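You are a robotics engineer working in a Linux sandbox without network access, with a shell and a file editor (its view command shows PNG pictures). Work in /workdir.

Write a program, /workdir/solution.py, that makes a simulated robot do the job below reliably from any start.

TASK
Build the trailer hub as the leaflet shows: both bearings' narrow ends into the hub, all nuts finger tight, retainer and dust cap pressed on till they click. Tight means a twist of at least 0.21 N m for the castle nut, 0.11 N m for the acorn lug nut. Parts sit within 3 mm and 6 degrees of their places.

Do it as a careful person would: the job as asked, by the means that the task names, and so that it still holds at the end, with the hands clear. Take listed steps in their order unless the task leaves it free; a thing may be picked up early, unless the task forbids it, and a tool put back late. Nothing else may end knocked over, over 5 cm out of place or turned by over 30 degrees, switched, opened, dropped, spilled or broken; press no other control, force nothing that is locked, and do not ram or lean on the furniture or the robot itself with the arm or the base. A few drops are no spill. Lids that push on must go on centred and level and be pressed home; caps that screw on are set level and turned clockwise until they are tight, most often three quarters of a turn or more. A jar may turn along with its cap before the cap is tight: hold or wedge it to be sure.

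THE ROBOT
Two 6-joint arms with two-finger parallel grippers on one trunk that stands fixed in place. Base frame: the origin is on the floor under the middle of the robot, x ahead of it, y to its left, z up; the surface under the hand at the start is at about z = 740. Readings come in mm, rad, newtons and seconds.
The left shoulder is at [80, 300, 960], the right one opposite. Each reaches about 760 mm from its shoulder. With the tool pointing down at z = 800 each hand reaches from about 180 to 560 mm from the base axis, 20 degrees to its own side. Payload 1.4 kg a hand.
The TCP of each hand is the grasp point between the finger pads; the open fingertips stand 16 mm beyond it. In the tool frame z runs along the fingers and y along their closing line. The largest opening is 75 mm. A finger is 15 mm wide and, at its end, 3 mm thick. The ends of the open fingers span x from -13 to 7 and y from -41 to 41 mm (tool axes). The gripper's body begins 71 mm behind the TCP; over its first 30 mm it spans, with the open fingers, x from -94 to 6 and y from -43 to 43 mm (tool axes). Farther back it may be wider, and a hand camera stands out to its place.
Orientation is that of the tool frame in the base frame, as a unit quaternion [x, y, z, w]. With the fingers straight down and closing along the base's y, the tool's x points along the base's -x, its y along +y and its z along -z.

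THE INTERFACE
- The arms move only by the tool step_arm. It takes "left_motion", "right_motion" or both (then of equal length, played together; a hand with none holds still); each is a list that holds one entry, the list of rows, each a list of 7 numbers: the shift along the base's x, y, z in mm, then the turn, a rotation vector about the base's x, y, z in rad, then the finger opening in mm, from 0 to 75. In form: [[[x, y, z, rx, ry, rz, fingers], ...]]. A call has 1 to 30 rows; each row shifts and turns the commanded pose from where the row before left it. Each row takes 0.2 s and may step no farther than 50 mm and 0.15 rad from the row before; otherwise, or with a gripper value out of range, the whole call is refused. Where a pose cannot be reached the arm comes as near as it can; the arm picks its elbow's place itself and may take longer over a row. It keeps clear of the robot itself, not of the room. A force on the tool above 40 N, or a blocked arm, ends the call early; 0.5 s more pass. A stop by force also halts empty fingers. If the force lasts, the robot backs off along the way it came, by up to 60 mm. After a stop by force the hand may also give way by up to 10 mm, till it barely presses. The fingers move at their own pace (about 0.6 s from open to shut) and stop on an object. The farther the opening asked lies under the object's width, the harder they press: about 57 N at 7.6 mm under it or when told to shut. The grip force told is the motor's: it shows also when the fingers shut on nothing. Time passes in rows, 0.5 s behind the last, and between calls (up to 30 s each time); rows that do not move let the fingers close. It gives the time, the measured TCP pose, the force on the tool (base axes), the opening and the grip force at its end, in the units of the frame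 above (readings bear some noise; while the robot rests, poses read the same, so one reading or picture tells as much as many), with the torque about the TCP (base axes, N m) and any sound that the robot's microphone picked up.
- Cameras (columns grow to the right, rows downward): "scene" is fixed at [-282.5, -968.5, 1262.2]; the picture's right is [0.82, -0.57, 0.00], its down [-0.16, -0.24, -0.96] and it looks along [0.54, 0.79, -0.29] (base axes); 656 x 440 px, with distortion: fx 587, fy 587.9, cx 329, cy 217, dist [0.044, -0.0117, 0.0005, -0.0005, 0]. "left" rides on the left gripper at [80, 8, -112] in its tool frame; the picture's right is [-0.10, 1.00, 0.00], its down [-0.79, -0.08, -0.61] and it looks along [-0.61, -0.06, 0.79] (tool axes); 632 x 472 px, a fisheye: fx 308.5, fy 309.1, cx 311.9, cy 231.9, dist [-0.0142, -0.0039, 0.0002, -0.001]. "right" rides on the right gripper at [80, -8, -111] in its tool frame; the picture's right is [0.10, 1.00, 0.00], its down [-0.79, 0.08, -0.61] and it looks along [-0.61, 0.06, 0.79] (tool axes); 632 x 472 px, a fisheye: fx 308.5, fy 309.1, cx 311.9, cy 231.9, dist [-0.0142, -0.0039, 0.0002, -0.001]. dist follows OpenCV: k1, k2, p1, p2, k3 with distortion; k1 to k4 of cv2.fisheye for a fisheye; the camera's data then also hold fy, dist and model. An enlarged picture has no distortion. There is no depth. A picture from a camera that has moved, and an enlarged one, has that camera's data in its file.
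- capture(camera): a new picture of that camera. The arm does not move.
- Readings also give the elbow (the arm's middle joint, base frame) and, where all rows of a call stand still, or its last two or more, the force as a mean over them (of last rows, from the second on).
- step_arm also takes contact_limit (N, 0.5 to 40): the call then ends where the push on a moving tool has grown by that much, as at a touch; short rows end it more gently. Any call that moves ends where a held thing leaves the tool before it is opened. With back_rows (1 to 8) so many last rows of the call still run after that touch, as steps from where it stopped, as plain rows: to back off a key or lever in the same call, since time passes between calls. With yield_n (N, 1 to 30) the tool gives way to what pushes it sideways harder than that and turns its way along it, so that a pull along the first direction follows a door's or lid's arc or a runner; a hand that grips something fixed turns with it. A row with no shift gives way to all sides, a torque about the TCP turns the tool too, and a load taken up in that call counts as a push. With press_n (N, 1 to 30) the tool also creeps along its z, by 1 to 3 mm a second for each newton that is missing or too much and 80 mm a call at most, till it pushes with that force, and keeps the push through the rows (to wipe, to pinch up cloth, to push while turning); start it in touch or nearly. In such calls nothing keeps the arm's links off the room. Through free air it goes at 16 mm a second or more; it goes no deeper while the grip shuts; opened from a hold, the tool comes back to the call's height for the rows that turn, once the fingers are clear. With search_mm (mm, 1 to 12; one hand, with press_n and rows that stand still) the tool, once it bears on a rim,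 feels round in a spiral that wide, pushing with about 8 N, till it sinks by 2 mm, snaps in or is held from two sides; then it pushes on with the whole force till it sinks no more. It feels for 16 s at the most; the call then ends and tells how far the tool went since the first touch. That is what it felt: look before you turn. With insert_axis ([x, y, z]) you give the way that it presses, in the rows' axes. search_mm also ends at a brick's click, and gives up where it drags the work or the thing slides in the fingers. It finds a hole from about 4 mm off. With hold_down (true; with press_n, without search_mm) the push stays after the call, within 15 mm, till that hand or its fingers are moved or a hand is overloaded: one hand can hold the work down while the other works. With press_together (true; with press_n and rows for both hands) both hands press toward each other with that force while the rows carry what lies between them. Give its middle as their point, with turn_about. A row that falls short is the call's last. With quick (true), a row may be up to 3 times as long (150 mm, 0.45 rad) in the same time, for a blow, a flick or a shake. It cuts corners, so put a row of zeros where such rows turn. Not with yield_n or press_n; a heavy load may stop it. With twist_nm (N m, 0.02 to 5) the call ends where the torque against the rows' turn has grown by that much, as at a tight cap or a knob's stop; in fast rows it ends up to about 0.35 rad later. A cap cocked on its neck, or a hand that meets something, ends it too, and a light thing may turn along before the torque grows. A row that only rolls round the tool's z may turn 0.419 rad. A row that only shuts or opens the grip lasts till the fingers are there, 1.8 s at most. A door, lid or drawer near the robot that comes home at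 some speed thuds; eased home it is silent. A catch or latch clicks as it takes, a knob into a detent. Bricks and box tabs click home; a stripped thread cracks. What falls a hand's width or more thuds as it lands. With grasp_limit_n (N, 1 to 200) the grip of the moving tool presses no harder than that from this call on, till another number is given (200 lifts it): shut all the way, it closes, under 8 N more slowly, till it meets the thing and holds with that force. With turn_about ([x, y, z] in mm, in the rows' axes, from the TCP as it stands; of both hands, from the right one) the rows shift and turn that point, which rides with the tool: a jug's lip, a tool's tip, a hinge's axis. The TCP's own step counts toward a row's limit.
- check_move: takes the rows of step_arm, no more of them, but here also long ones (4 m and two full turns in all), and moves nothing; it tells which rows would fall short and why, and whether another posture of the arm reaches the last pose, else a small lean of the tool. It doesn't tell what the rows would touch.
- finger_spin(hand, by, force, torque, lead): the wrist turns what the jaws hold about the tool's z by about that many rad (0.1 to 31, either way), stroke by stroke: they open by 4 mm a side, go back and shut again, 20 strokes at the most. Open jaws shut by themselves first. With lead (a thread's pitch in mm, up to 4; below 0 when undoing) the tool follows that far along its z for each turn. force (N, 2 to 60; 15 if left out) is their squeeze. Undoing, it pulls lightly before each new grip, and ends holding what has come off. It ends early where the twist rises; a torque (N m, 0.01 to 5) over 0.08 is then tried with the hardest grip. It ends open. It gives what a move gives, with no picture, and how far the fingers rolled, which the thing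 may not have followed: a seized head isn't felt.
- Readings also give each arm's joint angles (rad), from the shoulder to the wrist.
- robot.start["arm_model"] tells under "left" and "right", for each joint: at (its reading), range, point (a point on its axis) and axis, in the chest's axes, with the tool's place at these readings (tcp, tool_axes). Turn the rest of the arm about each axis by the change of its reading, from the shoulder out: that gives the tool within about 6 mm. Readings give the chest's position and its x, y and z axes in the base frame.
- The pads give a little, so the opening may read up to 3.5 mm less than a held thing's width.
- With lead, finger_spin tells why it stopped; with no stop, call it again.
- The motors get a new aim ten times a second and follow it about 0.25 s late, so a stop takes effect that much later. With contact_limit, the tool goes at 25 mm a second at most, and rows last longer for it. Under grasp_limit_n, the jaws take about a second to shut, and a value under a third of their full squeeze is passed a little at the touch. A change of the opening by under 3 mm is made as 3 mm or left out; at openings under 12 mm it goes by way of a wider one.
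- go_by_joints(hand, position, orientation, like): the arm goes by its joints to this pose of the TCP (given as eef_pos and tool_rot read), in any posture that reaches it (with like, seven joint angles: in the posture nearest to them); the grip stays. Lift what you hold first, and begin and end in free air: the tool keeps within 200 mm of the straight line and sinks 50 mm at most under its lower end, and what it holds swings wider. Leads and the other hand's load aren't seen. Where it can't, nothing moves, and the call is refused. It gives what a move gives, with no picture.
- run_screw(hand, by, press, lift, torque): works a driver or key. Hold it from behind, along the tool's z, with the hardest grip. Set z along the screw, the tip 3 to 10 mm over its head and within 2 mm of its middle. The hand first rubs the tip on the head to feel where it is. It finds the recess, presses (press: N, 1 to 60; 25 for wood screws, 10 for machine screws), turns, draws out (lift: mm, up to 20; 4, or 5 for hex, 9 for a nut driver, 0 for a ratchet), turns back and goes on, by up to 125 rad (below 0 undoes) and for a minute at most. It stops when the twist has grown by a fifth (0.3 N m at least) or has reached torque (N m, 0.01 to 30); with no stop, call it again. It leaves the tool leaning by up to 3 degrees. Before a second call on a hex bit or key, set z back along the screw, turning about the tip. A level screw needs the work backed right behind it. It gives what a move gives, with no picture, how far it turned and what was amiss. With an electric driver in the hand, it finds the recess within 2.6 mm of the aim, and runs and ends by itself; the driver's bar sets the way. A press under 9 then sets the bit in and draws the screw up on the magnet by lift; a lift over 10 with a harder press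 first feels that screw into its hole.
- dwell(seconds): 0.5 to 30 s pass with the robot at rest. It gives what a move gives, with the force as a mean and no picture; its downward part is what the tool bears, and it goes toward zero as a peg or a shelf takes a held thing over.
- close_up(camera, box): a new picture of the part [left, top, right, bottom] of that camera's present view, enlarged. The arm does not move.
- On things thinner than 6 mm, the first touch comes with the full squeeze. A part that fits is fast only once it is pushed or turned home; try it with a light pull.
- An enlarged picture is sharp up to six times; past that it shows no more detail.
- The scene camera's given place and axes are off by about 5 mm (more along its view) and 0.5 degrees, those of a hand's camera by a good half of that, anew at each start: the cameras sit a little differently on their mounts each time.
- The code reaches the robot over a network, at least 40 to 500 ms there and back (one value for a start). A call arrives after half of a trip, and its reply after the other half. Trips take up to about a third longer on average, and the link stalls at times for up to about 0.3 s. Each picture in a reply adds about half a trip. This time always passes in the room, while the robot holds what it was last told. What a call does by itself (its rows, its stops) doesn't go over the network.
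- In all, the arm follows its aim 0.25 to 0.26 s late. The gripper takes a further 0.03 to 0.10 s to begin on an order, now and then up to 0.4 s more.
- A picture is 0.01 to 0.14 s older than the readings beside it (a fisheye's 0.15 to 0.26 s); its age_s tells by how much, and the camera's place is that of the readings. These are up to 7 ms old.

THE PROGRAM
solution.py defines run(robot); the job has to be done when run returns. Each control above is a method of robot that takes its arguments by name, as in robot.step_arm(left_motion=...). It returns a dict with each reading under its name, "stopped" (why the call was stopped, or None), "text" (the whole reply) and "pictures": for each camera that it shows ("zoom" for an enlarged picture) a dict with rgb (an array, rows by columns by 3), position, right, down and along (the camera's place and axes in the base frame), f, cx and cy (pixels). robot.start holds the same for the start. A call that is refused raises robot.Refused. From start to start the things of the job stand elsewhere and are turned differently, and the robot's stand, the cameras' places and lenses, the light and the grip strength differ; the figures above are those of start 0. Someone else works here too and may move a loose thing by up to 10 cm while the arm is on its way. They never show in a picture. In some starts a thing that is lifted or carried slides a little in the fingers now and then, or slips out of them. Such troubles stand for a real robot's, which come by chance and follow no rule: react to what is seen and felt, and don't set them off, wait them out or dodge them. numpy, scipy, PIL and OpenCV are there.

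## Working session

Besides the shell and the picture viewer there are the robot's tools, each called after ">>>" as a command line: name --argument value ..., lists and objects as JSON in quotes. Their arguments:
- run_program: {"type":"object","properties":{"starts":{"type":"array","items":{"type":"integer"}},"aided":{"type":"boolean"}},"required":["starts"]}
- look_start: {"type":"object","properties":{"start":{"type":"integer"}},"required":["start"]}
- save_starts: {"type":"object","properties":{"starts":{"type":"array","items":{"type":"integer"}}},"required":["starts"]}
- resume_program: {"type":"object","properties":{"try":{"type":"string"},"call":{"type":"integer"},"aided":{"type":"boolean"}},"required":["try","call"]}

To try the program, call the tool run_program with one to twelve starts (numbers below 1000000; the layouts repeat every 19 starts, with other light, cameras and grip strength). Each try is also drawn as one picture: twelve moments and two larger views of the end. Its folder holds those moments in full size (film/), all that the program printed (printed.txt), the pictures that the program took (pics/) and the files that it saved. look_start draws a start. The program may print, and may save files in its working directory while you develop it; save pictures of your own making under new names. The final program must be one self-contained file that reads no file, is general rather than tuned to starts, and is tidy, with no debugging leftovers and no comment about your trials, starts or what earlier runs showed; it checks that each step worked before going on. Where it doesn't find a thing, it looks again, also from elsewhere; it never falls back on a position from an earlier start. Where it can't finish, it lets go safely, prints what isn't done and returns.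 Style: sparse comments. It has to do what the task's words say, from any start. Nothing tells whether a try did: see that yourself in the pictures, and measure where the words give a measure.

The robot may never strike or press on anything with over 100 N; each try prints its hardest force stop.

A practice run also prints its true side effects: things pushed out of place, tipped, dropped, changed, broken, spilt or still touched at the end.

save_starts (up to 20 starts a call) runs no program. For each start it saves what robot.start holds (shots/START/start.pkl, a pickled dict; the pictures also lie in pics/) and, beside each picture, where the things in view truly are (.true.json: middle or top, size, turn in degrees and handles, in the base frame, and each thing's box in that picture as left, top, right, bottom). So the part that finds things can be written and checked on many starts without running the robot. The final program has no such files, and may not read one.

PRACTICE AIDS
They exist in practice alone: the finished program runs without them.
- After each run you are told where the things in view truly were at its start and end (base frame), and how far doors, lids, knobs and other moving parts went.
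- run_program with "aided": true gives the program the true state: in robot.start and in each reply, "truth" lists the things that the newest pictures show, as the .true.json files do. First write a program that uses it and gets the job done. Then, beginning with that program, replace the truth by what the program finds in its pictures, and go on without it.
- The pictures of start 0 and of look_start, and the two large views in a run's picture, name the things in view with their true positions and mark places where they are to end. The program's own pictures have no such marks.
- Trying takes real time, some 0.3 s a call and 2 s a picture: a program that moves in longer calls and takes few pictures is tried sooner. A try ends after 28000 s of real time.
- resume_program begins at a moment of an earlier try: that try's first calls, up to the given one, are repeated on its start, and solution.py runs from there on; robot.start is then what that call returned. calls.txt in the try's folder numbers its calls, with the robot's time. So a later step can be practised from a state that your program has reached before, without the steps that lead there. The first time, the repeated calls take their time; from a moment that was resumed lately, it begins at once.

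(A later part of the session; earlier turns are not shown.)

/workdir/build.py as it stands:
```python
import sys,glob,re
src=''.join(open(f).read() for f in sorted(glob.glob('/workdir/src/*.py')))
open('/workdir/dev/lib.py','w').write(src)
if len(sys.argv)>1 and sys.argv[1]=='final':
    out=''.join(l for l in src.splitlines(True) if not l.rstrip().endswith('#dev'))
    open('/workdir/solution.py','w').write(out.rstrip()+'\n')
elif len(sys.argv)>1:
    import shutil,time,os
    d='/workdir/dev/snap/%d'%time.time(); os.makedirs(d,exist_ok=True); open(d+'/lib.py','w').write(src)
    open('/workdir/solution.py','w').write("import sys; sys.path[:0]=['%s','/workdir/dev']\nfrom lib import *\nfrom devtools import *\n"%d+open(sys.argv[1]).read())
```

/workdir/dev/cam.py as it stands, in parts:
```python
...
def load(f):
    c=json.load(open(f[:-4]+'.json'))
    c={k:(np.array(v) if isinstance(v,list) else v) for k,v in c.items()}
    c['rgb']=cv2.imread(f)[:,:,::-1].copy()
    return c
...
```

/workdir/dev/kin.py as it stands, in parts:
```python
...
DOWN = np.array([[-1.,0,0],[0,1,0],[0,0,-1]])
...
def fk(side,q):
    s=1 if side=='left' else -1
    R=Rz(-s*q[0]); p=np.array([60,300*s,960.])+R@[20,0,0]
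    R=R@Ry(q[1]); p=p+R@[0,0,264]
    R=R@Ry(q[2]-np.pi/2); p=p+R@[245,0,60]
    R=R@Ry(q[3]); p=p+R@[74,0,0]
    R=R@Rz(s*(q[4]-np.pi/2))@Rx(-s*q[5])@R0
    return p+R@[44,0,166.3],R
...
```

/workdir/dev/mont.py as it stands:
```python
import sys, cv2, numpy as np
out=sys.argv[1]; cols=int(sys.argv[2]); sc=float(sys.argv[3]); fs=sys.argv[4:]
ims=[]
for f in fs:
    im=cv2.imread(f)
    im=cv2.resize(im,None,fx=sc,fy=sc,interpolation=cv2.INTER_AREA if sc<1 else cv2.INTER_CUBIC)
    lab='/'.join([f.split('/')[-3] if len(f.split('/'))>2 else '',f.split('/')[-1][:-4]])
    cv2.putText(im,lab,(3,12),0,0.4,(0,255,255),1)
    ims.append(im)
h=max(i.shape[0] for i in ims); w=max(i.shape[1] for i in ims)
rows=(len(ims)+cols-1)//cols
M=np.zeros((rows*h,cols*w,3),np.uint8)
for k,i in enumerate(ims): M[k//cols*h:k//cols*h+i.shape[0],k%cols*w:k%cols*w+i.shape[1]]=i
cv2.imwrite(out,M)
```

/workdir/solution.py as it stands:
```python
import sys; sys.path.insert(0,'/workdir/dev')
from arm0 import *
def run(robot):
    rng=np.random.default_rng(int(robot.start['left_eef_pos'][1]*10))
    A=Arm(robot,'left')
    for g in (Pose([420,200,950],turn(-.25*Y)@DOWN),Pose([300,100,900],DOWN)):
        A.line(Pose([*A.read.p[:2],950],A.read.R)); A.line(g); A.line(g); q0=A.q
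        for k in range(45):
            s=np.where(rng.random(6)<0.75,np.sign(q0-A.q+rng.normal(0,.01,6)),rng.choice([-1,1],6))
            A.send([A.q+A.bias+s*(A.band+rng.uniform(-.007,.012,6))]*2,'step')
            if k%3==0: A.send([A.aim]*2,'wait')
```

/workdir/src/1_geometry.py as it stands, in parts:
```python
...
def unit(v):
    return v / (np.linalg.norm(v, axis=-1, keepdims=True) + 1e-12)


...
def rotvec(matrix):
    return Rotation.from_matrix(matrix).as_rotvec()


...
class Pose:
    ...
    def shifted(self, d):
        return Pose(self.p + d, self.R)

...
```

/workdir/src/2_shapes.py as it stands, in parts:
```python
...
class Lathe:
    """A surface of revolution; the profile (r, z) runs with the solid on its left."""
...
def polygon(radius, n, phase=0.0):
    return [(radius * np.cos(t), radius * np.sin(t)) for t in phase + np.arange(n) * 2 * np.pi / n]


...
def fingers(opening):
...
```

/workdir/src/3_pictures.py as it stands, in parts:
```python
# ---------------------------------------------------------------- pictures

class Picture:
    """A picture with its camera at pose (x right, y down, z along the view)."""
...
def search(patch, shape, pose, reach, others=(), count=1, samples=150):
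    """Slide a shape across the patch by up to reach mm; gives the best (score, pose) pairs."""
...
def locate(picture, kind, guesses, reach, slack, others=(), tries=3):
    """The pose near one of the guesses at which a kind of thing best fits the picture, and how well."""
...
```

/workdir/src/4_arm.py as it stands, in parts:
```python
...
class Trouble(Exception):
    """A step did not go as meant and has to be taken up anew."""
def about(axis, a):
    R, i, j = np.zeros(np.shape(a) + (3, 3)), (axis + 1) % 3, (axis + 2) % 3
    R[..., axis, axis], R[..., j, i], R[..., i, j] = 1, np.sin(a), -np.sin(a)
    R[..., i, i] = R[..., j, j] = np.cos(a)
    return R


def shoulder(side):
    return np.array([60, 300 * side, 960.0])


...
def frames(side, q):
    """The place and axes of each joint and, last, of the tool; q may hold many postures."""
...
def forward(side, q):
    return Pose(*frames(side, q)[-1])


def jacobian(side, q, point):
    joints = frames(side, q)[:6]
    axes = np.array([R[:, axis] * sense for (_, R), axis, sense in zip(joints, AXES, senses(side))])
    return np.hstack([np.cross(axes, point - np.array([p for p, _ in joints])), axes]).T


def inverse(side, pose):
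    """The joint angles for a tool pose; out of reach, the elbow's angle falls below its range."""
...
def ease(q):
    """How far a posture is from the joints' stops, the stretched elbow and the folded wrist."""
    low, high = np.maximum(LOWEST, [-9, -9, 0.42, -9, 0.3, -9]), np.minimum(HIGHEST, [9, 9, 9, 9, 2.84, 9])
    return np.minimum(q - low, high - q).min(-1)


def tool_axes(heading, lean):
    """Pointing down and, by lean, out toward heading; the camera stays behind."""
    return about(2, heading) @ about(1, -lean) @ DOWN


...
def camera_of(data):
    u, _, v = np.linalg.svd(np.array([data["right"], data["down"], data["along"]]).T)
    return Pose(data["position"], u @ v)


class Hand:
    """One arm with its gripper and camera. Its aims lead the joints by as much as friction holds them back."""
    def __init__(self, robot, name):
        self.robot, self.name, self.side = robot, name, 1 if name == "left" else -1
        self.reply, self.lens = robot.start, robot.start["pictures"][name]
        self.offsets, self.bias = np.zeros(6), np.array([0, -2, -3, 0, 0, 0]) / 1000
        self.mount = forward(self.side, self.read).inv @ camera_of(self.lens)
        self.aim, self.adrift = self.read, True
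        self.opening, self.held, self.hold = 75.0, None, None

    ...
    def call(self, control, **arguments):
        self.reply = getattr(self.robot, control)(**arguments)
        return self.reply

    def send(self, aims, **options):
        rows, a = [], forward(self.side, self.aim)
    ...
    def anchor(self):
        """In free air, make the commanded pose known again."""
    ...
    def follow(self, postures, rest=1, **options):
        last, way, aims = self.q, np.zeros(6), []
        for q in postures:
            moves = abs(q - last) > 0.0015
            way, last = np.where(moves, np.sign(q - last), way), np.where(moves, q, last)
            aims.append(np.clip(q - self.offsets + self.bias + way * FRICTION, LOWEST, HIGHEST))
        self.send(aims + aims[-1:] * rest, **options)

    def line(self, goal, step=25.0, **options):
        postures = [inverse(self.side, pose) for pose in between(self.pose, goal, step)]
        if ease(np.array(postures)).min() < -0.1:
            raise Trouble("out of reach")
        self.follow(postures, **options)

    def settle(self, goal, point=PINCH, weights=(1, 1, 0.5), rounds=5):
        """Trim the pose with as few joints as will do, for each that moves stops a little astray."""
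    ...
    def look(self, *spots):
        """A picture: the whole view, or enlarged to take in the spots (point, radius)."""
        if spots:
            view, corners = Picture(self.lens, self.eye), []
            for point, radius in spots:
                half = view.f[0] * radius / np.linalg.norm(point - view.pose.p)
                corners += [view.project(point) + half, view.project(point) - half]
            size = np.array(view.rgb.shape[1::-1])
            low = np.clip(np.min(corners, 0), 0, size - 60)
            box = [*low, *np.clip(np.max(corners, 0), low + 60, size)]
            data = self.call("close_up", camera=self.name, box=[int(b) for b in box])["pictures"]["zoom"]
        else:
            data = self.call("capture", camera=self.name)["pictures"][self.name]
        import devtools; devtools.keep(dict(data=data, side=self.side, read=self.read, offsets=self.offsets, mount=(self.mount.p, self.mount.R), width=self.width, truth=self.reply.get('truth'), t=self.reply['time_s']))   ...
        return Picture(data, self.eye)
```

```bash
cd /workdir && cat > src/5_room.py <<'E'
# ---------------------------------------------------------------- things and free room

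class Kind:
    def __init__(self, name, shape, radius, height, width=None, pinch=6.0, sides=0, grain=0.25):
        self.name, self.shape, self.radius, self.height = name, shape, radius, height
        self.width, self.pinch, self.sides, self.grain = width or 2 * radius, pinch, sides, grain
        self.middle, self.span = height / 2, math.hypot(radius, height / 2)

    def spins(self, pose):
        """The poses that look different when the thing is turned about its axis."""
        return [pose @ Pose(R=about(2, a)) for a in (np.arange(6) * np.pi / 3 / self.sides if self.sides else [0.0])]


def upended(shape, height):
    return [Lathe(np.vstack([piece.a, piece.b[-1:]])[::-1] * [1, -1] + [0, height], faint=(3, 4, 5, 6)[1:])
            for piece in shape]


seal = Kind("grease seal", SEAL, 25, 9.6)
inner = Kind("inner bearing", BEARING, 21.5, 14.5, width=41)
outer = Kind("outer bearing", upended(BEARING, 14.5), 21.5, 14.5, pinch=13)
hub = Kind("hub", HUB, 72, 75, width=57.8, pinch=63, sides=5, grain=0.45)
washer = Kind("washer", WASHER, 18.5, 3, pinch=3)
castle = Kind("castle nut", CASTLE, 16.5, 16.3, width=28.6, pinch=8, sides=6, grain=0.2)
retainer = Kind("retainer", RETAINER, 20, 14.4, pinch=10)
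cap = Kind("dust cap", CAP, 27.5, 36, width=49, pinch=20)
lug = Kind("lug nut", LUG, 10.9, 34.3, width=18.9, pinch=20, sides=6, grain=0.2)
stand = Kind("stand", STAND, 96, 149.3, grain=0.5)


class Thing:
    def __init__(self, kind, pose):
        self.kind, self.pose = kind, pose

    @property
    def centre(self):
        return self.pose @ (self.kind.middle * Z)

    def solids(self):
        kind, axis = self.kind, self.pose.axis
        if kind is stand:
            yaw = math.atan2(self.pose.R[1, 0], self.pose.R[0, 0])
            return [solid(self.pose.p, 0, 12, (60, 75), yaw), solid(self.pose.p, 0, 52, (24, 24), yaw),
                    solid(self.pose.p + 45 * Z, 0, 7, (39, 39), yaw), solid(self.pose.p, 23.2, 58),
                    solid(self.pose.p, 19.1, 68), solid(self.pose.p, 12.5, 131), solid(self.pose.p, 9.4, 149.3)]
        if kind is hub:
            return [solid(self.pose.p, 29, 75), solid(self.pose.p + 44 * Z, 72, 9),
                    *(solid(p - 18 * Z, 6.5, 18) for p in self.pose @ STUDS)]
        level = math.hypot(*axis[:2])
        rise = kind.middle * abs(axis[2]) + kind.radius * level
        if level > 0.8:
            return [solid(self.centre - rise * Z, 0, 2 * rise, (kind.middle, kind.radius), math.atan2(axis[1], axis[0]))]
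        return [solid(self.centre - rise * Z, kind.radius + kind.middle * level / 2, 2 * rise)]


def solid(foot, radius, height, half=(0, 0), yaw=0.0):
    """An upright box with rounded corners."""
    return [*foot[:2], math.cos(yaw), math.sin(yaw), *half, radius, foot[2], foot[2] + height]


def gaps(balls, solids):
    """The least room between each set of balls (x, y, z, radius) and the solids or the table."""
    x, y, z, radius = np.moveaxis(balls[..., None].astype(np.float32), -2, 0)
    cx, cy, c, s, a, b, r, z0, z1 = np.array(solids, np.float32).T
    u, v = abs((x - cx) * c + (y - cy) * s) - a, abs((y - cy) * c - (x - cx) * s) - b
    out = np.hypot(u.clip(0), v.clip(0)) + np.maximum(u, v).clip(None, 0) - r
    over = np.maximum(z0 - z, z - z1)
    distance = np.hypot(out.clip(0), over.clip(0)) + np.maximum(out, over).clip(None, 0)
    return (distance - radius).min((-1, -2))


def gripper_balls(side, opening):
    rows = ((14.5, -3, 3, 1.5), (8, -9, 3, 2.2), (0, -17, 4, 2.9), (-12, -26, 4, 4.5), (-27, -38, 4, 6.5),
            (-45, -58, 4, 8.5), (-62, -84, 5, 10))
    return np.array([(x, way * (opening / 2 + r), z, r) for z, back, n, r in rows
                     for x in np.linspace(back, 6.3 - r, n) for way in (1, -1)]
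                    + [(x, y, -80, 9) for x in np.linspace(-85, -3, 6) for y in np.linspace(-34, 34, 7)]
                    + [(-44, 0, -112, 34), (-44, 0, -166, 42), (80, 8 * side, -111, 19)]
                    + [(x, 4 * side, -111, 8) for x in (5, 25, 45)])


def part_balls(kind, hold):
    rings = [(29, 0), (29, 30), (72, 48), (50, 48)] if kind is hub else [(kind.radius, 0), (kind.radius, kind.height)]
    points = [(x, y, z) for radius, z in rings for x, y in polygon(radius, 14 if kind is hub else 8)]
    return np.c_[hold @ (points + [(0, 0, 0)]), np.zeros(len(points) + 1)]


def arm_balls(side, postures, tool):
    chain = frames(side, np.atleast_2d(postures))
    (elbow, _), (wrist, _), (p, R) = chain[2], chain[3], chain[-1]
    forearm = elbow[:, None] + np.linspace(0, 1, 6)[:, None] * (wrist - elbow)[:, None]
    points = np.concatenate([p[:, None] + tool[:, :3] @ R.transpose(0, 2, 1), forearm], 1)
    return np.dstack([points, np.tile(np.r_[tool[:, 3], [45] * 6], (len(points), 1))])


def sweep(corners, step=0.05):
    """Postures along straight joint moves from corner to corner."""
    return np.vstack([np.linspace(a, b, int(abs((b - a) * [2, 2, 2, 1, 1, 1]).max() / step) + 2)[1:]
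                      for a, b in zip(corners, corners[1:])])


E
cat > src/6_job.py <<'E'
# ---------------------------------------------------------------- the workplace

class Bench:
    """What is known of the table, and the moves that go by it."""

    def __init__(self, robot):
        self.left, self.right = self.hands = Hand(robot, "left"), Hand(robot, "right")
        self.things, self.mounted, self.stand, self.sightings = [], [], None, []
        self.fixtures = [solid([0, 0, 0], 0, TABLE, (2000, 2000)), solid([0, 0, 0], 0, 900, (150, 420)),
                         solid([0, 0, 0], 70, 1600)]
        self.random = np.random.default_rng(0)
        import devtools; devtools.D.clock = lambda: max(h.reply['time_s'] for h in self.hands)  #dev

    def solids(self, hand, skip=()):
        other = self.right if hand is self.left else self.left
        balls = arm_balls(other.side, other.q, np.array([(0, 0, -10, 50), (-44, 0, -85, 75), (-44, 0, -166, 45),
                                                         (70, 0, -111, 30)]))[0]
        things = [t for t in self.things + self.mounted + [self.stand] if t and t not in skip and t is not hand.held]
        return (self.fixtures + [s for thing in things for s in thing.solids()]
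                + [solid(ball[:3] - ball[3] * Z, ball[3], 2 * ball[3]) for ball in balls])

    def room(self, hand, postures, opening=None, skip=(), laden=True):
        tool = gripper_balls(hand.side, max(hand.opening, hand.width) if opening is None else opening)
        if laden and hand.held:
            tool = np.vstack([tool, part_balls(hand.held.kind, hand.hold)])
        balls, solids = arm_balls(hand.side, postures, tool), np.array(self.solids(hand, skip))
        low, high = (balls[..., :3] - balls[..., 3:]).min((0, 1)), (balls[..., :3] + balls[..., 3:]).max((0, 1))
        size = (np.hypot(solids[:, 4], solids[:, 5]) + solids[:, 6] + 40)[:, None]
        near = ((solids[:, :2] + size > low[:2]) & (solids[:, :2] - size < high[:2])).all(1) & (solids[:, 8] > low[2] - 40)
        near[0] = True
        return gaps(balls, solids[near]).clip(None, 40)

    def travel(self, hand, goal):
        """Go to a pose by a way that keeps well clear of everything."""
        start, end = hand.q, inverse(hand.side, goal)
        ends = self.room(hand, [start, end]) - 2
        best = None
        for attempt in range(400):
            lifts = [[0, -0.15, -0.1, 0.25, 0, 0] * self.random.uniform(0, 1 + attempt / 20, 6)
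                     + self.random.normal(0, min(attempt / 500, 0.3), 6) for _ in range(2)]
            share = self.random.uniform(0, 0.35)
            corners = [start, start + share * (end - start) + lifts[0], end + share * (start - end) + lifts[1], end]
            path = sweep(corners if attempt else [start, end])
            if (best is None or len(path) < len(best)) and ease(path).min() > min(0, ease(start), ease(end)) - 0.01:
                tips = frames(hand.side, path)[-1][0]
                need = np.minimum(*(e + 0.2 * np.linalg.norm(tips - p, axis=1)
                                    for e, p in zip(ends, (hand.pose.p, goal.p)))).clip(None, 30)
                if (self.room(hand, path) >= need).all():
                    best, last = path, min(attempt * 2, attempt + 10) if best is None else last
            if best is not None and attempt >= last:
                log('  travel', hand.name, goal.p, 'attempts', attempt, 'n', len(best))  #dev
                hand.anchor()
                stride = 1 if hand.held and hand.held.kind is hub else 2
                return hand.follow(best[::-stride][::-1], rest=2)
        raise Trouble("no free way")

    def viewpoint(self, hand, point, distance, slant, heading=None, off=20 * DEGREE):
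        """The tool pose that shows a point from a distance, slant away from the vertical."""
        if heading is None:
            heading = math.atan2(*(point - shoulder(hand.side))[1::-1])
        R = tool_axes(heading, slant - off)
        return Pose(point - distance * tool_axes(heading, slant)[:, 2] - R @ hand.mount.p, R)

    def usable(self, hand, pose, room=25):
        q = inverse(hand.side, pose)
        return ease(q) > 0.03 and self.room(hand, q)[0] > room

    def fix_camera(self, hand, pictures):
        """Find where the camera truly sits from the fingertips, which stay put while the table passes."""
        rgb = np.median([picture.rgb for picture in pictures], 0).astype(np.uint8)
        kind = Kind("fingers", fingers(75), 45, 10, grain=0.3)
        guesses = [Pose(unit(hand.mount.p) * depth) for depth in np.arange(-14, 14.1, 2)]
        pose, score = locate(Picture({**hand.lens, "rgb": rgb}, hand.mount), kind, guesses, 10, (5, 0.002), tries=5)
        log('camera', hand.name, pose.p, score)  #dev
        hand.mount = pose.inv @ hand.mount

    def sight_stand(self, hand, picture, reach=8, others=()):
        depths = np.arange(-reach, reach + 1, 8) * 0.75
        ray = unit(self.stand.centre - picture.pose.p)
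        pose, score = locate(picture, stand, [self.stand.pose.shifted(ray * d) for d in depths], reach, (8, 0.04), others)
        if score > 0.3:
            self.sightings.append((hand, hand.read, hand.pose.inv @ pose))
            return pose

    def calibrate(self):
        """Fit the joints' offsets and the stand's place to all sightings of the stand."""
        def place(x):
            return Pose(x[12:15], about(2, x[15]))

        def misfit(x):
            parts = [x[:12] / 0.02, [(x[14] - TABLE) / 0.5]]
            for hand, read, seen in self.sightings:
                pose = forward(hand.side, read + (x[:6] if hand is self.left else x[6:12])) @ seen
                parts += [(pose @ (90 * Z) - place(x) @ (90 * Z)) / 1.5, rotvec(pose.R @ place(x).R.T) / 0.006]
            return np.concatenate(parts)

        R = self.stand.pose.R
        fit = least_squares(misfit, np.r_[self.left.offsets, self.right.offsets, self.stand.pose.p,
                                          math.atan2(R[1, 0], R[0, 0])], loss="soft_l1", x_scale="jac")
        self.left.offsets, self.right.offsets, self.stand.pose = fit.x[:6], fit.x[6:12], place(fit.x)
        log('calibrate', np.degrees(fit.x[:12]), fit.x[12:15], np.degrees(fit.x[15]), 'rms', np.sqrt((fit.fun[13:].reshape(-1, 6) ** 2).mean(0)))  #dev

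    def study_stand(self, hand, count):
        seen = []
        for _ in range(count):
            poses = [self.viewpoint(hand, self.stand.centre, self.random.uniform(230, 330 if hand is self.left else 450),
                                    self.random.uniform(18, 60) * DEGREE, self.random.uniform(-1.8, 1.8))
                     for _ in range(150)]
            poses = [pose for pose in poses if pose.p[2] > 925 and self.usable(hand, pose)][:20]
            if poses:
                goal = max(poses, key=lambda pose: min([np.linalg.norm((inverse(hand.side, pose) - q) * [1, 2, 2, 1, 1, 0.4])
                                                        for q in seen] or [-np.linalg.norm(pose.p - hand.pose.p)]))
                self.travel(hand, goal)
                picture = hand.look((self.stand.centre, 135))
                if self.sight_stand(hand, picture, 32 if len(seen) < 2 else 16, [(fingers(hand.width), hand.pose)]):
                    seen.append(hand.q)
                    self.calibrate()


E
cat > dev/aid.py <<'E'
from lib import *
import lib
STANDS=[(445,97),(505,150),(400,250),(445,150),(500,300),(490,310),(480,275),(510,215),(455,285),(535,145),(430,280),(450,140),(500,210),(440,100),(435,150),(455,100),(500,150),(490,220),(440,260)]
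import pickle,os,re
def layout(): return int(re.search(r'start(\d+)',os.getcwd()).group(1))%19
def kind_of(t):
    n=t['name']
    if 'bearing' in n: return outer if t['tilt']>120 else inner
    return {'hub grease seal':seal,'alloy wheel hub':hub,'spindle washer':washer,'castle nut':castle,'nut retainer':retainer,'hub dust cap':cap,'acorn lug nut':lug}.get(n)
def from_truth(B,T):
    for t in T:
        k=kind_of(t)
        if k is None: continue
        R=about(2,t['yaw']*DEGREE)
        B.things.append(Thing(k,Pose(np.array(t['centre'])-R@[0,0,k.middle],R)))
def tell(reply,*names):
    for t in reply.get('truth') or []:
        if any(n in t['name'] for n in names): log('   truth',t['name'],t['centre'],'yaw',t['yaw'],'tilt',t['tilt'],t['foot_top_z'])
def state(B):
    return dict(hands=[dict(offsets=h.offsets,bias=h.bias,mount=(h.mount.p,h.mount.R),aim=h.aim,adrift=h.adrift,opening=h.opening,held=B.things.index(h.held) if h.held else None,hold=(h.hold.p,h.hold.R) if h.hold else None,lens=h.lens) for h in B.hands],
      things=[(t.kind.name,t.pose.p,t.pose.R) for t in B.things],mounted=[(t.kind.name,t.pose.p,t.pose.R) for t in B.mounted],stand=(B.stand.pose.p,B.stand.pose.R),
      sightings=[(h.name,r,s.p,s.R) for h,r,s in B.sightings],fixtures=B.fixtures)
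class Counter:
    def __init__(s,robot): s.r=robot; s.n=0; s.start=robot.start; s.Refused=robot.Refused
    def __getattr__(s,k):
        def f(**kw): s.n+=1; return getattr(s.r,k)(**kw)
        return f
def save(B,name):
    pickle.dump(state(B),open(name+'.state','wb')); log('SAVED',name,'after call',B.left.robot.n)
def restore(robot,f,cls):
    S=pickle.load(open(f,'rb')); K={k.name:k for k in vars(lib).values() if isinstance(k,Kind)}
    robot.start['pictures']=dict(left=S['hands'][0]['lens'],right=S['hands'][1]['lens'])
    B=cls(robot)
    B.things=[Thing(K[n],Pose(p,R)) for n,p,R in S['things']]; B.mounted=[Thing(K[n],Pose(p,R)) for n,p,R in S['mounted']]; B.stand=Thing(stand,Pose(*S['stand']))
    B.sightings=[(getattr(B,n),r,Pose(p,R)) for n,r,p,R in S['sightings']]; B.fixtures=S['fixtures']
    for h,s in zip(B.hands,S['hands']):
        h.offsets,h.bias,h.mount,h.aim,h.adrift,h.opening=s['offsets'],s['bias'],Pose(*s['mount']),s['aim'],s['adrift'],s['opening']
        h.held=None if s['held'] is None else B.things[s['held']]; h.hold=Pose(*s['hold']) if s['hold'] else None
    return B
E
cat > dev/x1.py <<'E'
from aid import *
def run(robot):
    robot=Counter(robot); B=Bench(robot); n=layout()
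    from_truth(B,pickle.load(open('/workdir/dev/truth.pkl','rb'))[n])
    B.stand=Thing(stand,Pose([*STANDS[n],TABLE]))
    B.fixtures.append(solid([760,200,TABLE],0,270,(70,400)))
    for h in B.hands:
        h.anchor(); log('anchored',h.read-h.aim,h.reply['text'][-300:].replace('\n','|') if h is B.left else '')
        h.line(Pose([*h.pose.p[:2],960],h.pose.R))
        pics=[]
        for p in ([330,380,970],[400,250,970],[300,200,970]):
            B.travel(h,Pose(np.array(p)*[1,h.side,1],DOWN)); pics.append(h.look())
        B.fix_camera(h,pics)
        B.study_stand(h,5 if h is B.left else 3)
        B.travel(h,Pose([300,350*h.side,980],DOWN))
    save(B,'calibrated')
    h=B.left
    for k in range(4):
        g=Pose(B.stand.pose.p+[0,0,200],tool_axes(B.random.uniform(-.7,.7),0.3))
        if not B.usable(h,g): continue
        B.travel(h,g); log('arrive',h.pose@PINCH-g@PINCH); h.settle(g); log('settled',h.pose@PINCH-g@PINCH,np.degrees(rotvec(h.pose.R@g.R.T)),h.bias*1e3)
        p=B.sight_stand(h,h.look((B.stand.centre,125)),8,[(fingers(75),h.pose)])
        log('stand top off',p@(149*Z)-B.stand.pose@(149*Z),np.degrees(rotvec(p.R@B.stand.pose.R.T)))
        g=g.shifted([0,0,-5]); h.line(g); log('down5',h.pose@PINCH-g@PINCH)
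E
python3 build.py dev/x1.py && cd /tmp && python3 - <<'E'
import sys; sys.path.insert(0,'/workdir/dev')
from lib import *
import kin,time
q=np.array([.3,.5,1.4,.8,1.2,.5])
for s,n in((1,'left'),(-1,'right')):
    p=forward(s,q); a,b=kin.fk(n,q); print(abs(p.p-a).max(),abs(p.R-b).max(),abs(inverse(s,p)-q).max())
    J=jacobian(s,q,p.p); print(abs(J[:3]-np.array([(forward(s,q+1e-6*e).p-p.p)/1e-6 for e in np.eye(6)]).T).max())
print(outer.shape[0].a, outer.shape[0].normal[:3])
E
```

```text
1.1368683772161603e-13 3.3306690738754696e-16 4.440892098500626e-16
0.0002089437161831853
1.1368683772161603e-13 3.3306690738754696e-16 4.440892098500626e-16
0.0002089437161831853
[[13.95 14.5 ]
 [12.9  13.5 ]
 [12.9   1.  ]
 [13.95  0.  ]
 [18.05  0.  ]
 [18.05  1.5 ]
 [17.6   1.5 ]
 [19.5  12.5 ]
 [21.5  12.5 ]
 [21.5  14.5 ]] [[-0.69  0.72]
 [-1.   -0.  ]
 [-0.69 -0.72]]
```

>>> run_program --starts '[2,13]' --aided true

```text
start 2: the program crashed; ended at 5 s after 4 calls; force stops 0; side effects: none; picture: runs/010_start2/film.png
truly, at the start (base frame, mm): hub grease seal middle [244.0, 370.0, 745.0], turned -85.0 degrees; tapered hub bearing middle [337.0, -32.0, 757.0], turned -138.0 degrees; alloy wheel hub middle [392.0, 498.0, 777.0], turned 173.0 degrees; tapered hub bearing middle [266.0, -113.0, 757.0], turned -94.0 degrees; spindle washer middle [350.0, -130.0, 759.0], turned -94.0 degrees; castle nut middle [294.0, 305.0, 748.0], turned 57.0 degrees; nut retainer middle [568.0, -88.0, 747.0], turned 147.0 degrees; hub dust cap middle [252.0, 497.0, 758.0], turned 118.0 degrees; acorn lug nut middle [307.0, 225.0, 750.0], turned 170.0 degrees; acorn lug nut middle [437.0, -206.0, 750.0], turned 149.0 degrees; acorn lug nut middle [486.0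, -3.0, 750.0], turned -9.0 degrees; acorn lug nut middle [235.0, 125.0, 750.0], turned -42.0 degrees; acorn lug nut middle [533.0, 172.0, 750.0], turned 120.0 degrees; hub parts board middle [347.0, -44.0, 749.0], turned -94.0 degrees; leaflet middle [707.0, 279.0, 873.0], turned -93.0 degrees
truly, at the end (base frame, mm): hub grease seal middle [244.0, 370.0, 745.0], turned -85.0 degrees; tapered hub bearing middle [337.0, -32.0, 757.0], turned -138.0 degrees; alloy wheel hub middle [392.0, 498.0, 777.0], turned 173.0 degrees; tapered hub bearing middle [266.0, -113.0, 757.0], turned -94.0 degrees; spindle washer middle [350.0, -130.0, 759.0], turned -94.0 degrees; castle nut middle [294.0, 305.0, 748.0], turned 57.0 degrees; nut retainer middle [568.0, -88.0, 747.0], turned 147.0 degrees; hub dust cap middle [252.0, 497.0, 758.0], turned 118.0 degrees; acorn lug nut middle [307.0, 225.0, 750.0], turned 170.0 degrees; acorn lug nut middle [437.0, -206.0, 750.0], turned 149.0 degrees; acorn lug nut middle [486.0, -3.0, 750.0], turned -9.0 degrees; acorn lug nut middle [235.0, 125.0, 750.0], turned -42.0 degrees; acorn lug nut middle [533.0, 172.0, 750.0], turned 120.0 degrees; hub parts board middle [347.0, -44.0, 749.0], turned -94.0 degrees; leaflet middle [707.0, 279.0, 873.0], turned -93.0 degrees
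Traceback (most recent call last):
  File "solution.py", line 15, in run
    B.travel(h,Pose(np.array(p)*[1,h.side,1],DOWN)); pics.append(h.look())
                                                                 ~~~~~~^^
  File "/workdir/dev/snap/1798441448/lib.py", line 594, in look
    import devtools; devtools.keep(dict(data=data, side=self.side, read=self.read, offsets=self.offsets, mount=(self.mount.p, self.mount.R), width=self.width, truth=self.reply.get('truth'), t=self.reply['time_s']))  #dev
                                                                        ^^^^^^^^^
  File "/workdir/dev/snap/1798441448/lib.py", line 482, in read
    return np.delete(self.reply[self.name + "_joint angles"], 2)
                     ~~~~~~~~~~^^^^^^^^^^^^^^^^^^^^^^^^^^^^^
KeyError: 'left_joint angles'

start 13: the program crashed; ended at 6 s after 4 calls; force stops 0; side effects: none; picture: runs/010_start13/film.png
truly, at the start (base frame, mm): hub grease seal middle [319.0, -98.0, 755.0], turned 77.0 degrees; tapered hub bearing middle [319.0, 70.0, 747.0], turned 19.0 degrees; alloy wheel hub middle [444.0, 377.0, 777.0], turned -81.0 degrees; tapered hub bearing middle [350.0, -230.0, 757.0], turned -90.0 degrees; spindle washer middle [435.0, -240.0, 759.0], turned -90.0 degrees; castle nut middle [252.0, -121.0, 748.0], turned 132.0 degrees; nut retainer middle [584.0, -333.0, 747.0], turned -139.0 degrees; hub dust cap middle [268.0, 250.0, 758.0], turned -173.0 degrees; acorn lug nut middle [253.0, -204.0, 750.0], turned -37.0 degrees; acorn lug nut middle [478.0, 156.0, 760.0], turned -151.0 degrees; acorn lug nut middle [284.0, -8.0, 750.0], turned 124.0 degrees; acorn lug nut middle [567.0, -44.0, 750.0], turned 93.0 degrees; acorn lug nut middle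 [575.0, -109.0, 750.0], turned -152.0 degrees; hub parts board middle [425.0, -155.0, 749.0], turned -90.0 degrees; leaflet middle [756.0, 85.0, 873.0], turned -79.0 degrees
truly, at the end (base frame, mm): hub grease seal middle [319.0, -98.0, 755.0], turned 77.0 degrees; tapered hub bearing middle [319.0, 70.0, 747.0], turned 19.0 degrees; alloy wheel hub middle [444.0, 377.0, 777.0], turned -81.0 degrees; tapered hub bearing middle [350.0, -230.0, 757.0], turned -90.0 degrees; spindle washer middle [435.0, -240.0, 759.0], turned -90.0 degrees; castle nut middle [252.0, -121.0, 748.0], turned 132.0 degrees; nut retainer middle [584.0, -333.0, 747.0], turned -139.0 degrees; hub dust cap middle [268.0, 250.0, 758.0], turned -173.0 degrees; acorn lug nut middle [253.0, -204.0, 750.0], turned -37.0 degrees; acorn lug nut middle [478.0, 156.0, 760.0], turned -151.0 degrees; acorn lug nut middle [284.0, -8.0, 750.0], turned 124.0 degrees; acorn lug nut middle [567.0, -44.0, 750.0], turned 93.0 degrees; acorn lug nut middle [575.0, -109.0, 750.0], turned -152.0 degrees; hub parts board middle [425.0, -155.0, 749.0], turned -90.0 degrees
Traceback (most recent call last):
  File "solution.py", line 15, in run
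    B.travel(h,Pose(np.array(p)*[1,h.side,1],DOWN)); pics.append(h.look())
                                                                 ~~~~~~^^
  File "/workdir/dev/snap/1798441448/lib.py", line 594, in look
    import devtools; devtools.keep(dict(data=data, side=self.side, read=self.read, offsets=self.offsets, mount=(self.mount.p, self.mount.R), width=self.width, truth=self.reply.get('truth'), t=self.reply['time_s']))  #dev
                                                                        ^^^^^^^^^
  File "/workdir/dev/snap/1798441448/lib.py", line 482, in read
    return np.delete(self.reply[self.name + "_joint angles"], 2)
                     ~~~~~~~~~~^^^^^^^^^^^^^^^^^^^^^^^^^^^^^
KeyError: 'left_joint angles'
```

```bash
cd /workdir && python3 - <<'E'
import pickle
d=pickle.load(open('shots/0/start.pkl','rb')); print([d['pictures']['left'][k] for k in ('position','right','down')])
s=open('src/4_arm.py').read()
s=s.replace('''        self.offsets, self.bias = np.zeros(6), np.array([0, -2, -3, 0, 0, 0]) / 1000
        self.mount = forward''','''        self.read = np.delete(self.reply[name + "_joint angles"], 2)
        self.offsets, self.bias = np.zeros(6), np.array([0, -2, -3, 0, 0, 0]) / 1000
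        self.mount = self.given = forward''')
s=s.replace('''    @property
    def read(self):
        return np.delete(self.reply[self.name + "_joint angles"], 2)

''','')
s=s.replace('''        self.reply = getattr(self.robot, control)(**arguments)
        return self.reply
''','''        self.reply = getattr(self.robot, control)(**arguments)
        self.read = np.delete(self.reply[self.name + "_joint angles"], 2)
        return self.reply
''')
s=s.replace('''data = self.call("close_up", camera=self.name, box=[int(b) for b in box])["pictures"]["zoom"]''','''reply = self.robot.close_up(camera=self.name, box=[int(b) for b in box])''')
s=s.replace('''            data = self.call("capture", camera=self.name)["pictures"][self.name]
''','''            reply = self.robot.capture(camera=self.name)
        data = reply["pictures"]["zoom" if spots else self.name]
        self.read = inverse(self.side, camera_of(data) @ self.given.inv)
''')
s=s.replace("truth=self.reply.get('truth'), t=self.reply['time_s']))","truth=reply.get('truth'), t=self.reply['time_s'])); self.truth = reply.get('truth')")
open('src/4_arm.py','w').write(s)
s=open('dev/aid.py').read()
s=s.replace("mount=(h.mount.p,h.mount.R),","mount=(h.mount.p,h.mount.R),given=(h.given.p,h.given.R),").replace("        h.held=None if","        h.given=Pose(*s['given'])\n        h.held=None if")
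open('dev/aid.py','w').write(s)
s=open('src/5_room.py').read()
s=s.replace("faint=(3, 4, 5, 6)[1:])","faint=(5, 6, 7))")
open('src/5_room.py','w').write(s)
E
python3 build.py dev/x1.py
```

```text
[array([317.2, 308.5, 993.5]), array([ 0.1113,  0.9937, -0.0041]), array([ 0.7804, -0.0848,  0.6195])]
```

>>> run_program --starts '[2]' --aided true

```text
start 2: the program ran to its end; ended at 103 s after 56 calls; force stops 0; side effects: none; picture: runs/011_start2/film.png
truly, at the start (base frame, mm): hub grease seal middle [244.0, 370.0, 745.0], turned -85.0 degrees; tapered hub bearing middle [337.0, -32.0, 757.0], turned -138.0 degrees; alloy wheel hub middle [392.0, 498.0, 777.0], turned 173.0 degrees; tapered hub bearing middle [266.0, -113.0, 757.0], turned -94.0 degrees; spindle washer middle [350.0, -130.0, 759.0], turned -94.0 degrees; castle nut middle [294.0, 305.0, 748.0], turned 57.0 degrees; nut retainer middle [568.0, -88.0, 747.0], turned 147.0 degrees; hub dust cap middle [252.0, 497.0, 758.0], turned 118.0 degrees; acorn lug nut middle [307.0, 225.0, 750.0], turned 170.0 degrees; acorn lug nut middle [437.0, -206.0, 750.0], turned 149.0 degrees; acorn lug nut middle [486.0, -3.0, 750.0], turned -9.0 degrees; acorn lug nut middle [235.0, 125.0, 750.0], turned -42.0 degrees; acorn lug nut middle [533.0, 172.0, 750.0], turned 120.0 degrees; hub parts board middle [347.0, -44.0, 749.0], turned -94.0 degrees; leaflet middle [707.0, 279.0, 873.0], turned -93.0 degrees
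truly, at the end (base frame, mm): hub grease seal middle [244.0, 370.0, 745.0], turned -85.0 degrees; tapered hub bearing middle [337.0, -32.0, 757.0], turned -138.0 degrees; alloy wheel hub middle [392.0, 498.0, 777.0], turned 173.0 degrees; tapered hub bearing middle [266.0, -113.0, 757.0], turned -94.0 degrees; spindle washer middle [350.0, -130.0, 759.0], turned -94.0 degrees; castle nut middle [294.0, 305.0, 748.0], turned 57.0 degrees; nut retainer middle [568.0, -88.0, 747.0], turned 147.0 degrees; hub dust cap middle [252.0, 497.0, 758.0], turned 118.0 degrees; acorn lug nut middle [307.0, 225.0, 750.0], turned 170.0 degrees; acorn lug nut middle [437.0, -206.0, 750.0], turned 149.0 degrees; acorn lug nut middle [486.0, -3.0, 750.0], turned -9.0 degrees; acorn lug nut middle [235.0, 125.0, 750.0], turned -42.0 degrees; acorn lug nut middle [533.0, 172.0, 750.0], turned 120.0 degrees; leaflet middle [707.0, 279.0, 873.0], turned -93.0 degrees; hub parts board middle [347.0, -44.0, 749.0], turned -94.0 degrees
```

```bash
cd /workdir && cut -c1-200 runs/011_start2/log.txt; python3 dev/mont.py /tmp/m.png 5 0.8 runs/011_start2/tr/*.jpg
```

```text
   0.8 anchored [0. 0. 0. 0. 0. 0.] , 0.6, -0.4]|right_ft_torque: [0.0, -0.04, 0.03]|right_gripper_width: 74.9|right_gripper_force: 0.0|right_joint angles: [0.0, 0.464, 0.0, 1.634, 1.038, 1.58, -0.01]
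   2.5   travel left [330. 380. 970.] attempts 0 n 11
   4.8   travel left [400. 250. 970.] attempts 0 n 16
   7.8   travel left [300. 200. 970.] attempts 0 n 18
  11.0 camera left [ 2.6  -3.46 -8.05] 0.56
  11.0   travel left [320.84 198.76 935.83] attempts 0 n 17
  14.4 calibrate [ 0.   -0.3  -0.5   0.45 -0.31 -0.12  0.   -0.    0.    0.    0.    0.  ] [401.8  251.21 739.96] 0.63 rms [0.   0.   0.24 0.08 0.29 0.  ]
  14.4   travel left [383.27 347.09 963.32] attempts 0 n 54
  21.8 calibrate [ 0.   -0.18 -0.68 -0.22 -0.83 -1.55 -0.   -0.    0.   -0.    0.   -0.  ] [403.43 246.49 739.97] -0.78 rms [1.19 0.24 0.36 1.01 0.37 0.05]
  21.8   travel left [344.22 111.71 956.04] attempts 0 n 74
  31.5 calibrate [-0.01 -0.17 -0.58 -0.51 -0.72 -1.23  0.   -0.    0.    0.   -0.   -0.  ] [403.5  247.4  739.98] -0.58 rms [1.18 0.5  0.61 0.75 0.82 0.56]
  31.5   travel left [406.64 236.64 933.24] attempts 0 n 31
  36.4 calibrate [-0.01 -0.34 -0.52 -0.31 -0.69 -1.14  0.   -0.    0.    0.   -0.   -0.  ] [403.08 248.27 739.98] -0.49 rms [1.07 0.72 0.87 0.72 0.8  0.51]
  36.4   travel left [293.38 292.87 942.19] attempts 0 n 41
  42.3 calibrate [ 0.   -0.29 -0.59 -0.16 -0.68 -0.96  0.   -0.   -0.   -0.   -0.   -0.  ] [403.29 248.56 739.96] -0.30 rms [1.24 0.74 0.79 0.7  0.85 0.55]
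  42.3   travel left [300. 350. 980.] attempts 0 n 27
  47.6 anchored [0. 0. 0. 0. 0. 0.] 
  49.3   travel right [ 330. -380.  970.] attempts 0 n 10
  51.4   travel right [ 400. -250.  970.] attempts 0 n 16
  54.4   travel right [ 300. -200.  970.] attempts 0 n 18
  57.6 camera right [-0.58 -2.36 -0.53] 0.61
  57.6   travel right [268.9   89.71 982.71] attempts 0 n 31
  62.3 calibrate [ 1.1  -0.33 -0.55 -0.16 -0.69 -1.   -0.41  0.33  0.1   2.09  2.53 -4.25] [401.98 241.93 739.93] -1.44 rms [1.13 0.69 0.71 0.77 0.77 0.5 ]
  62.3   travel right [ 317.19   91.04 1038.17] attempts 0 n 36
  67.7 calibrate [ 1.68 -0.3  -0.57 -0.16 -0.7  -0.93 -0.22 -0.23  0.7   2.07  2.9  -3.79] [401.4  238.34 739.89] -1.94 rms [1.05 0.73 0.74 0.77 0.72 0.47]
  67.7   travel right [304.59 184.12 926.76] attempts 0 n 15
  71.0 calibrate [ 1.08 -0.27 -0.6  -0.13 -0.71 -0.73 -0.74  0.4  -0.06  2.16  2.1  -4.97] [401.98 241.68 739.86] -1.13 rms [0.99 0.78 0.8  0.89 0.76 0.48]
  71.0   travel right [ 300. -350.  980.] attempts 0 n 54
  78.1 SAVED calibrated after call 35
  78.1   travel left [401.98 241.68 939.86] attempts 0 n 16
  80.8 arrive [ 1.26 -1.95 -0.48]
  80.8    settle [-1.26  1.95  0.24  0.03 -0.09  0.08] [ 0.   -2.2  -0.    6.34  8.96  0.  ]
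  81.9    settle [ 0.84 -0.15  0.13 -0.43 -0.35 -0.05] [ 0.    0.    0.   -3.41  0.    1.41]
  83.0    settle [ 0.52 -0.01 -0.01 -0.4  -0.3  -0.1 ] [ 0.    0.    0.   -2.19  0.    0.  ]
  84.0    settle [ 0.58  0.34 -0.   -0.31 -0.31 -0.09] [ 0.    0.   -0.   -2.93  0.   -7.23]
  85.2    settle [ 0.11 -0.12 -0.03 -0.44 -0.24  0.02] [0. 0. 0. 0. 0. 0.]
  85.2 settled [-0.11  0.12  0.07] [ 0.56  0.3  -0.04] [ 0.   -2.1  -3.   -4.6  -0.52 -1.11]
  85.2 stand top off [ 1.31  0.05 -0.97] [ 0.06 -0.12 -0.07]
  86.7 down5 [-0.75  0.02 -2.17]
  86.7   travel left [401.98 241.68 939.86] attempts 0 n 4
  88.2 arrive [ 0.02 -1.16 -0.81]
  88.2    settle [-0.02  1.16  0.41 -0.1   0.17  0.06] [ 0.   -1.93 -0.   -0.    4.73 -5.84]
  89.4    settle [-0.12  0.69  0.19 -0.22  0.25  0.27] [0.   0.   0.   0.   3.18 0.  ]
  90.5    settle [-0.86 -0.2   0.14 -0.44  0.4   0.19] [ 0.    0.    0.    4.66  0.   11.57]
  91.6    settle [-0.7   0.23  0.16 -0.3   0.41 -0.14] [ 0.    0.    0.    2.68  0.   -2.38]
  92.7    settle [-0.2   0.14  0.19 -0.32  0.33 -0.14] [0. 0. 0. 0. 0. 0.]
  92.7 settled [ 0.2  -0.14 -0.38] [ 0.41 -0.42  0.33] [ 0.   -2.1  -3.   -2.93 -0.07 -1.94]
  92.7 stand top off [ 0.92  0.54 -1.  ] [ 0.09 -0.19 -0.21]
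  94.2 down5 [ 0.19 -0.01 -0.49]
  94.2   travel left [401.98 241.68 939.86] attempts 0 n 11
  96.5 arrive [ 0.33 -0.4   0.28]
  96.5    settle [-0.33  0.4  -0.14 -0.08  0.39  0.15] [0. 0. 0. 0. 0. 0.]
  96.5 settled [ 0.33 -0.4   0.28] [ 0.1  -0.5  -0.34] [ 0.   -2.1  -3.   -2.93 -0.07 -1.94]
  96.5 stand top off [ 1.74  0.78 -0.46] [-0.17 -0.25  0.1 ]
  98.1 down5 [ 0.01  0.72 -0.89]
  98.1   travel left [401.98 241.68 939.86] attempts 0 n 9
 100.2 arrive [-0.7  -1.37 -1.11]
 100.2    settle [ 0.7   1.37  0.55 -0.17 -0.15  0.08] [ 0.   -3.32  0.    0.    9.19  7.8 ]
 101.3    settle [ 0.18  0.15  0.05 -0.26  0.07 -0.19] [0. 0. 0. 0. 0. 0.]
 101.3 settled [-0.18 -0.15 -0.09] [ 0.34 -0.09  0.44] [ 0.   -2.26 -3.   -2.93  2.03 -2.04]
 101.3 stand top off [ 1.42  0.78 -0.41] [ 0.11 -0.31  0.04]
 102.8 down5 [-1.38  0.46 -1.46]
```

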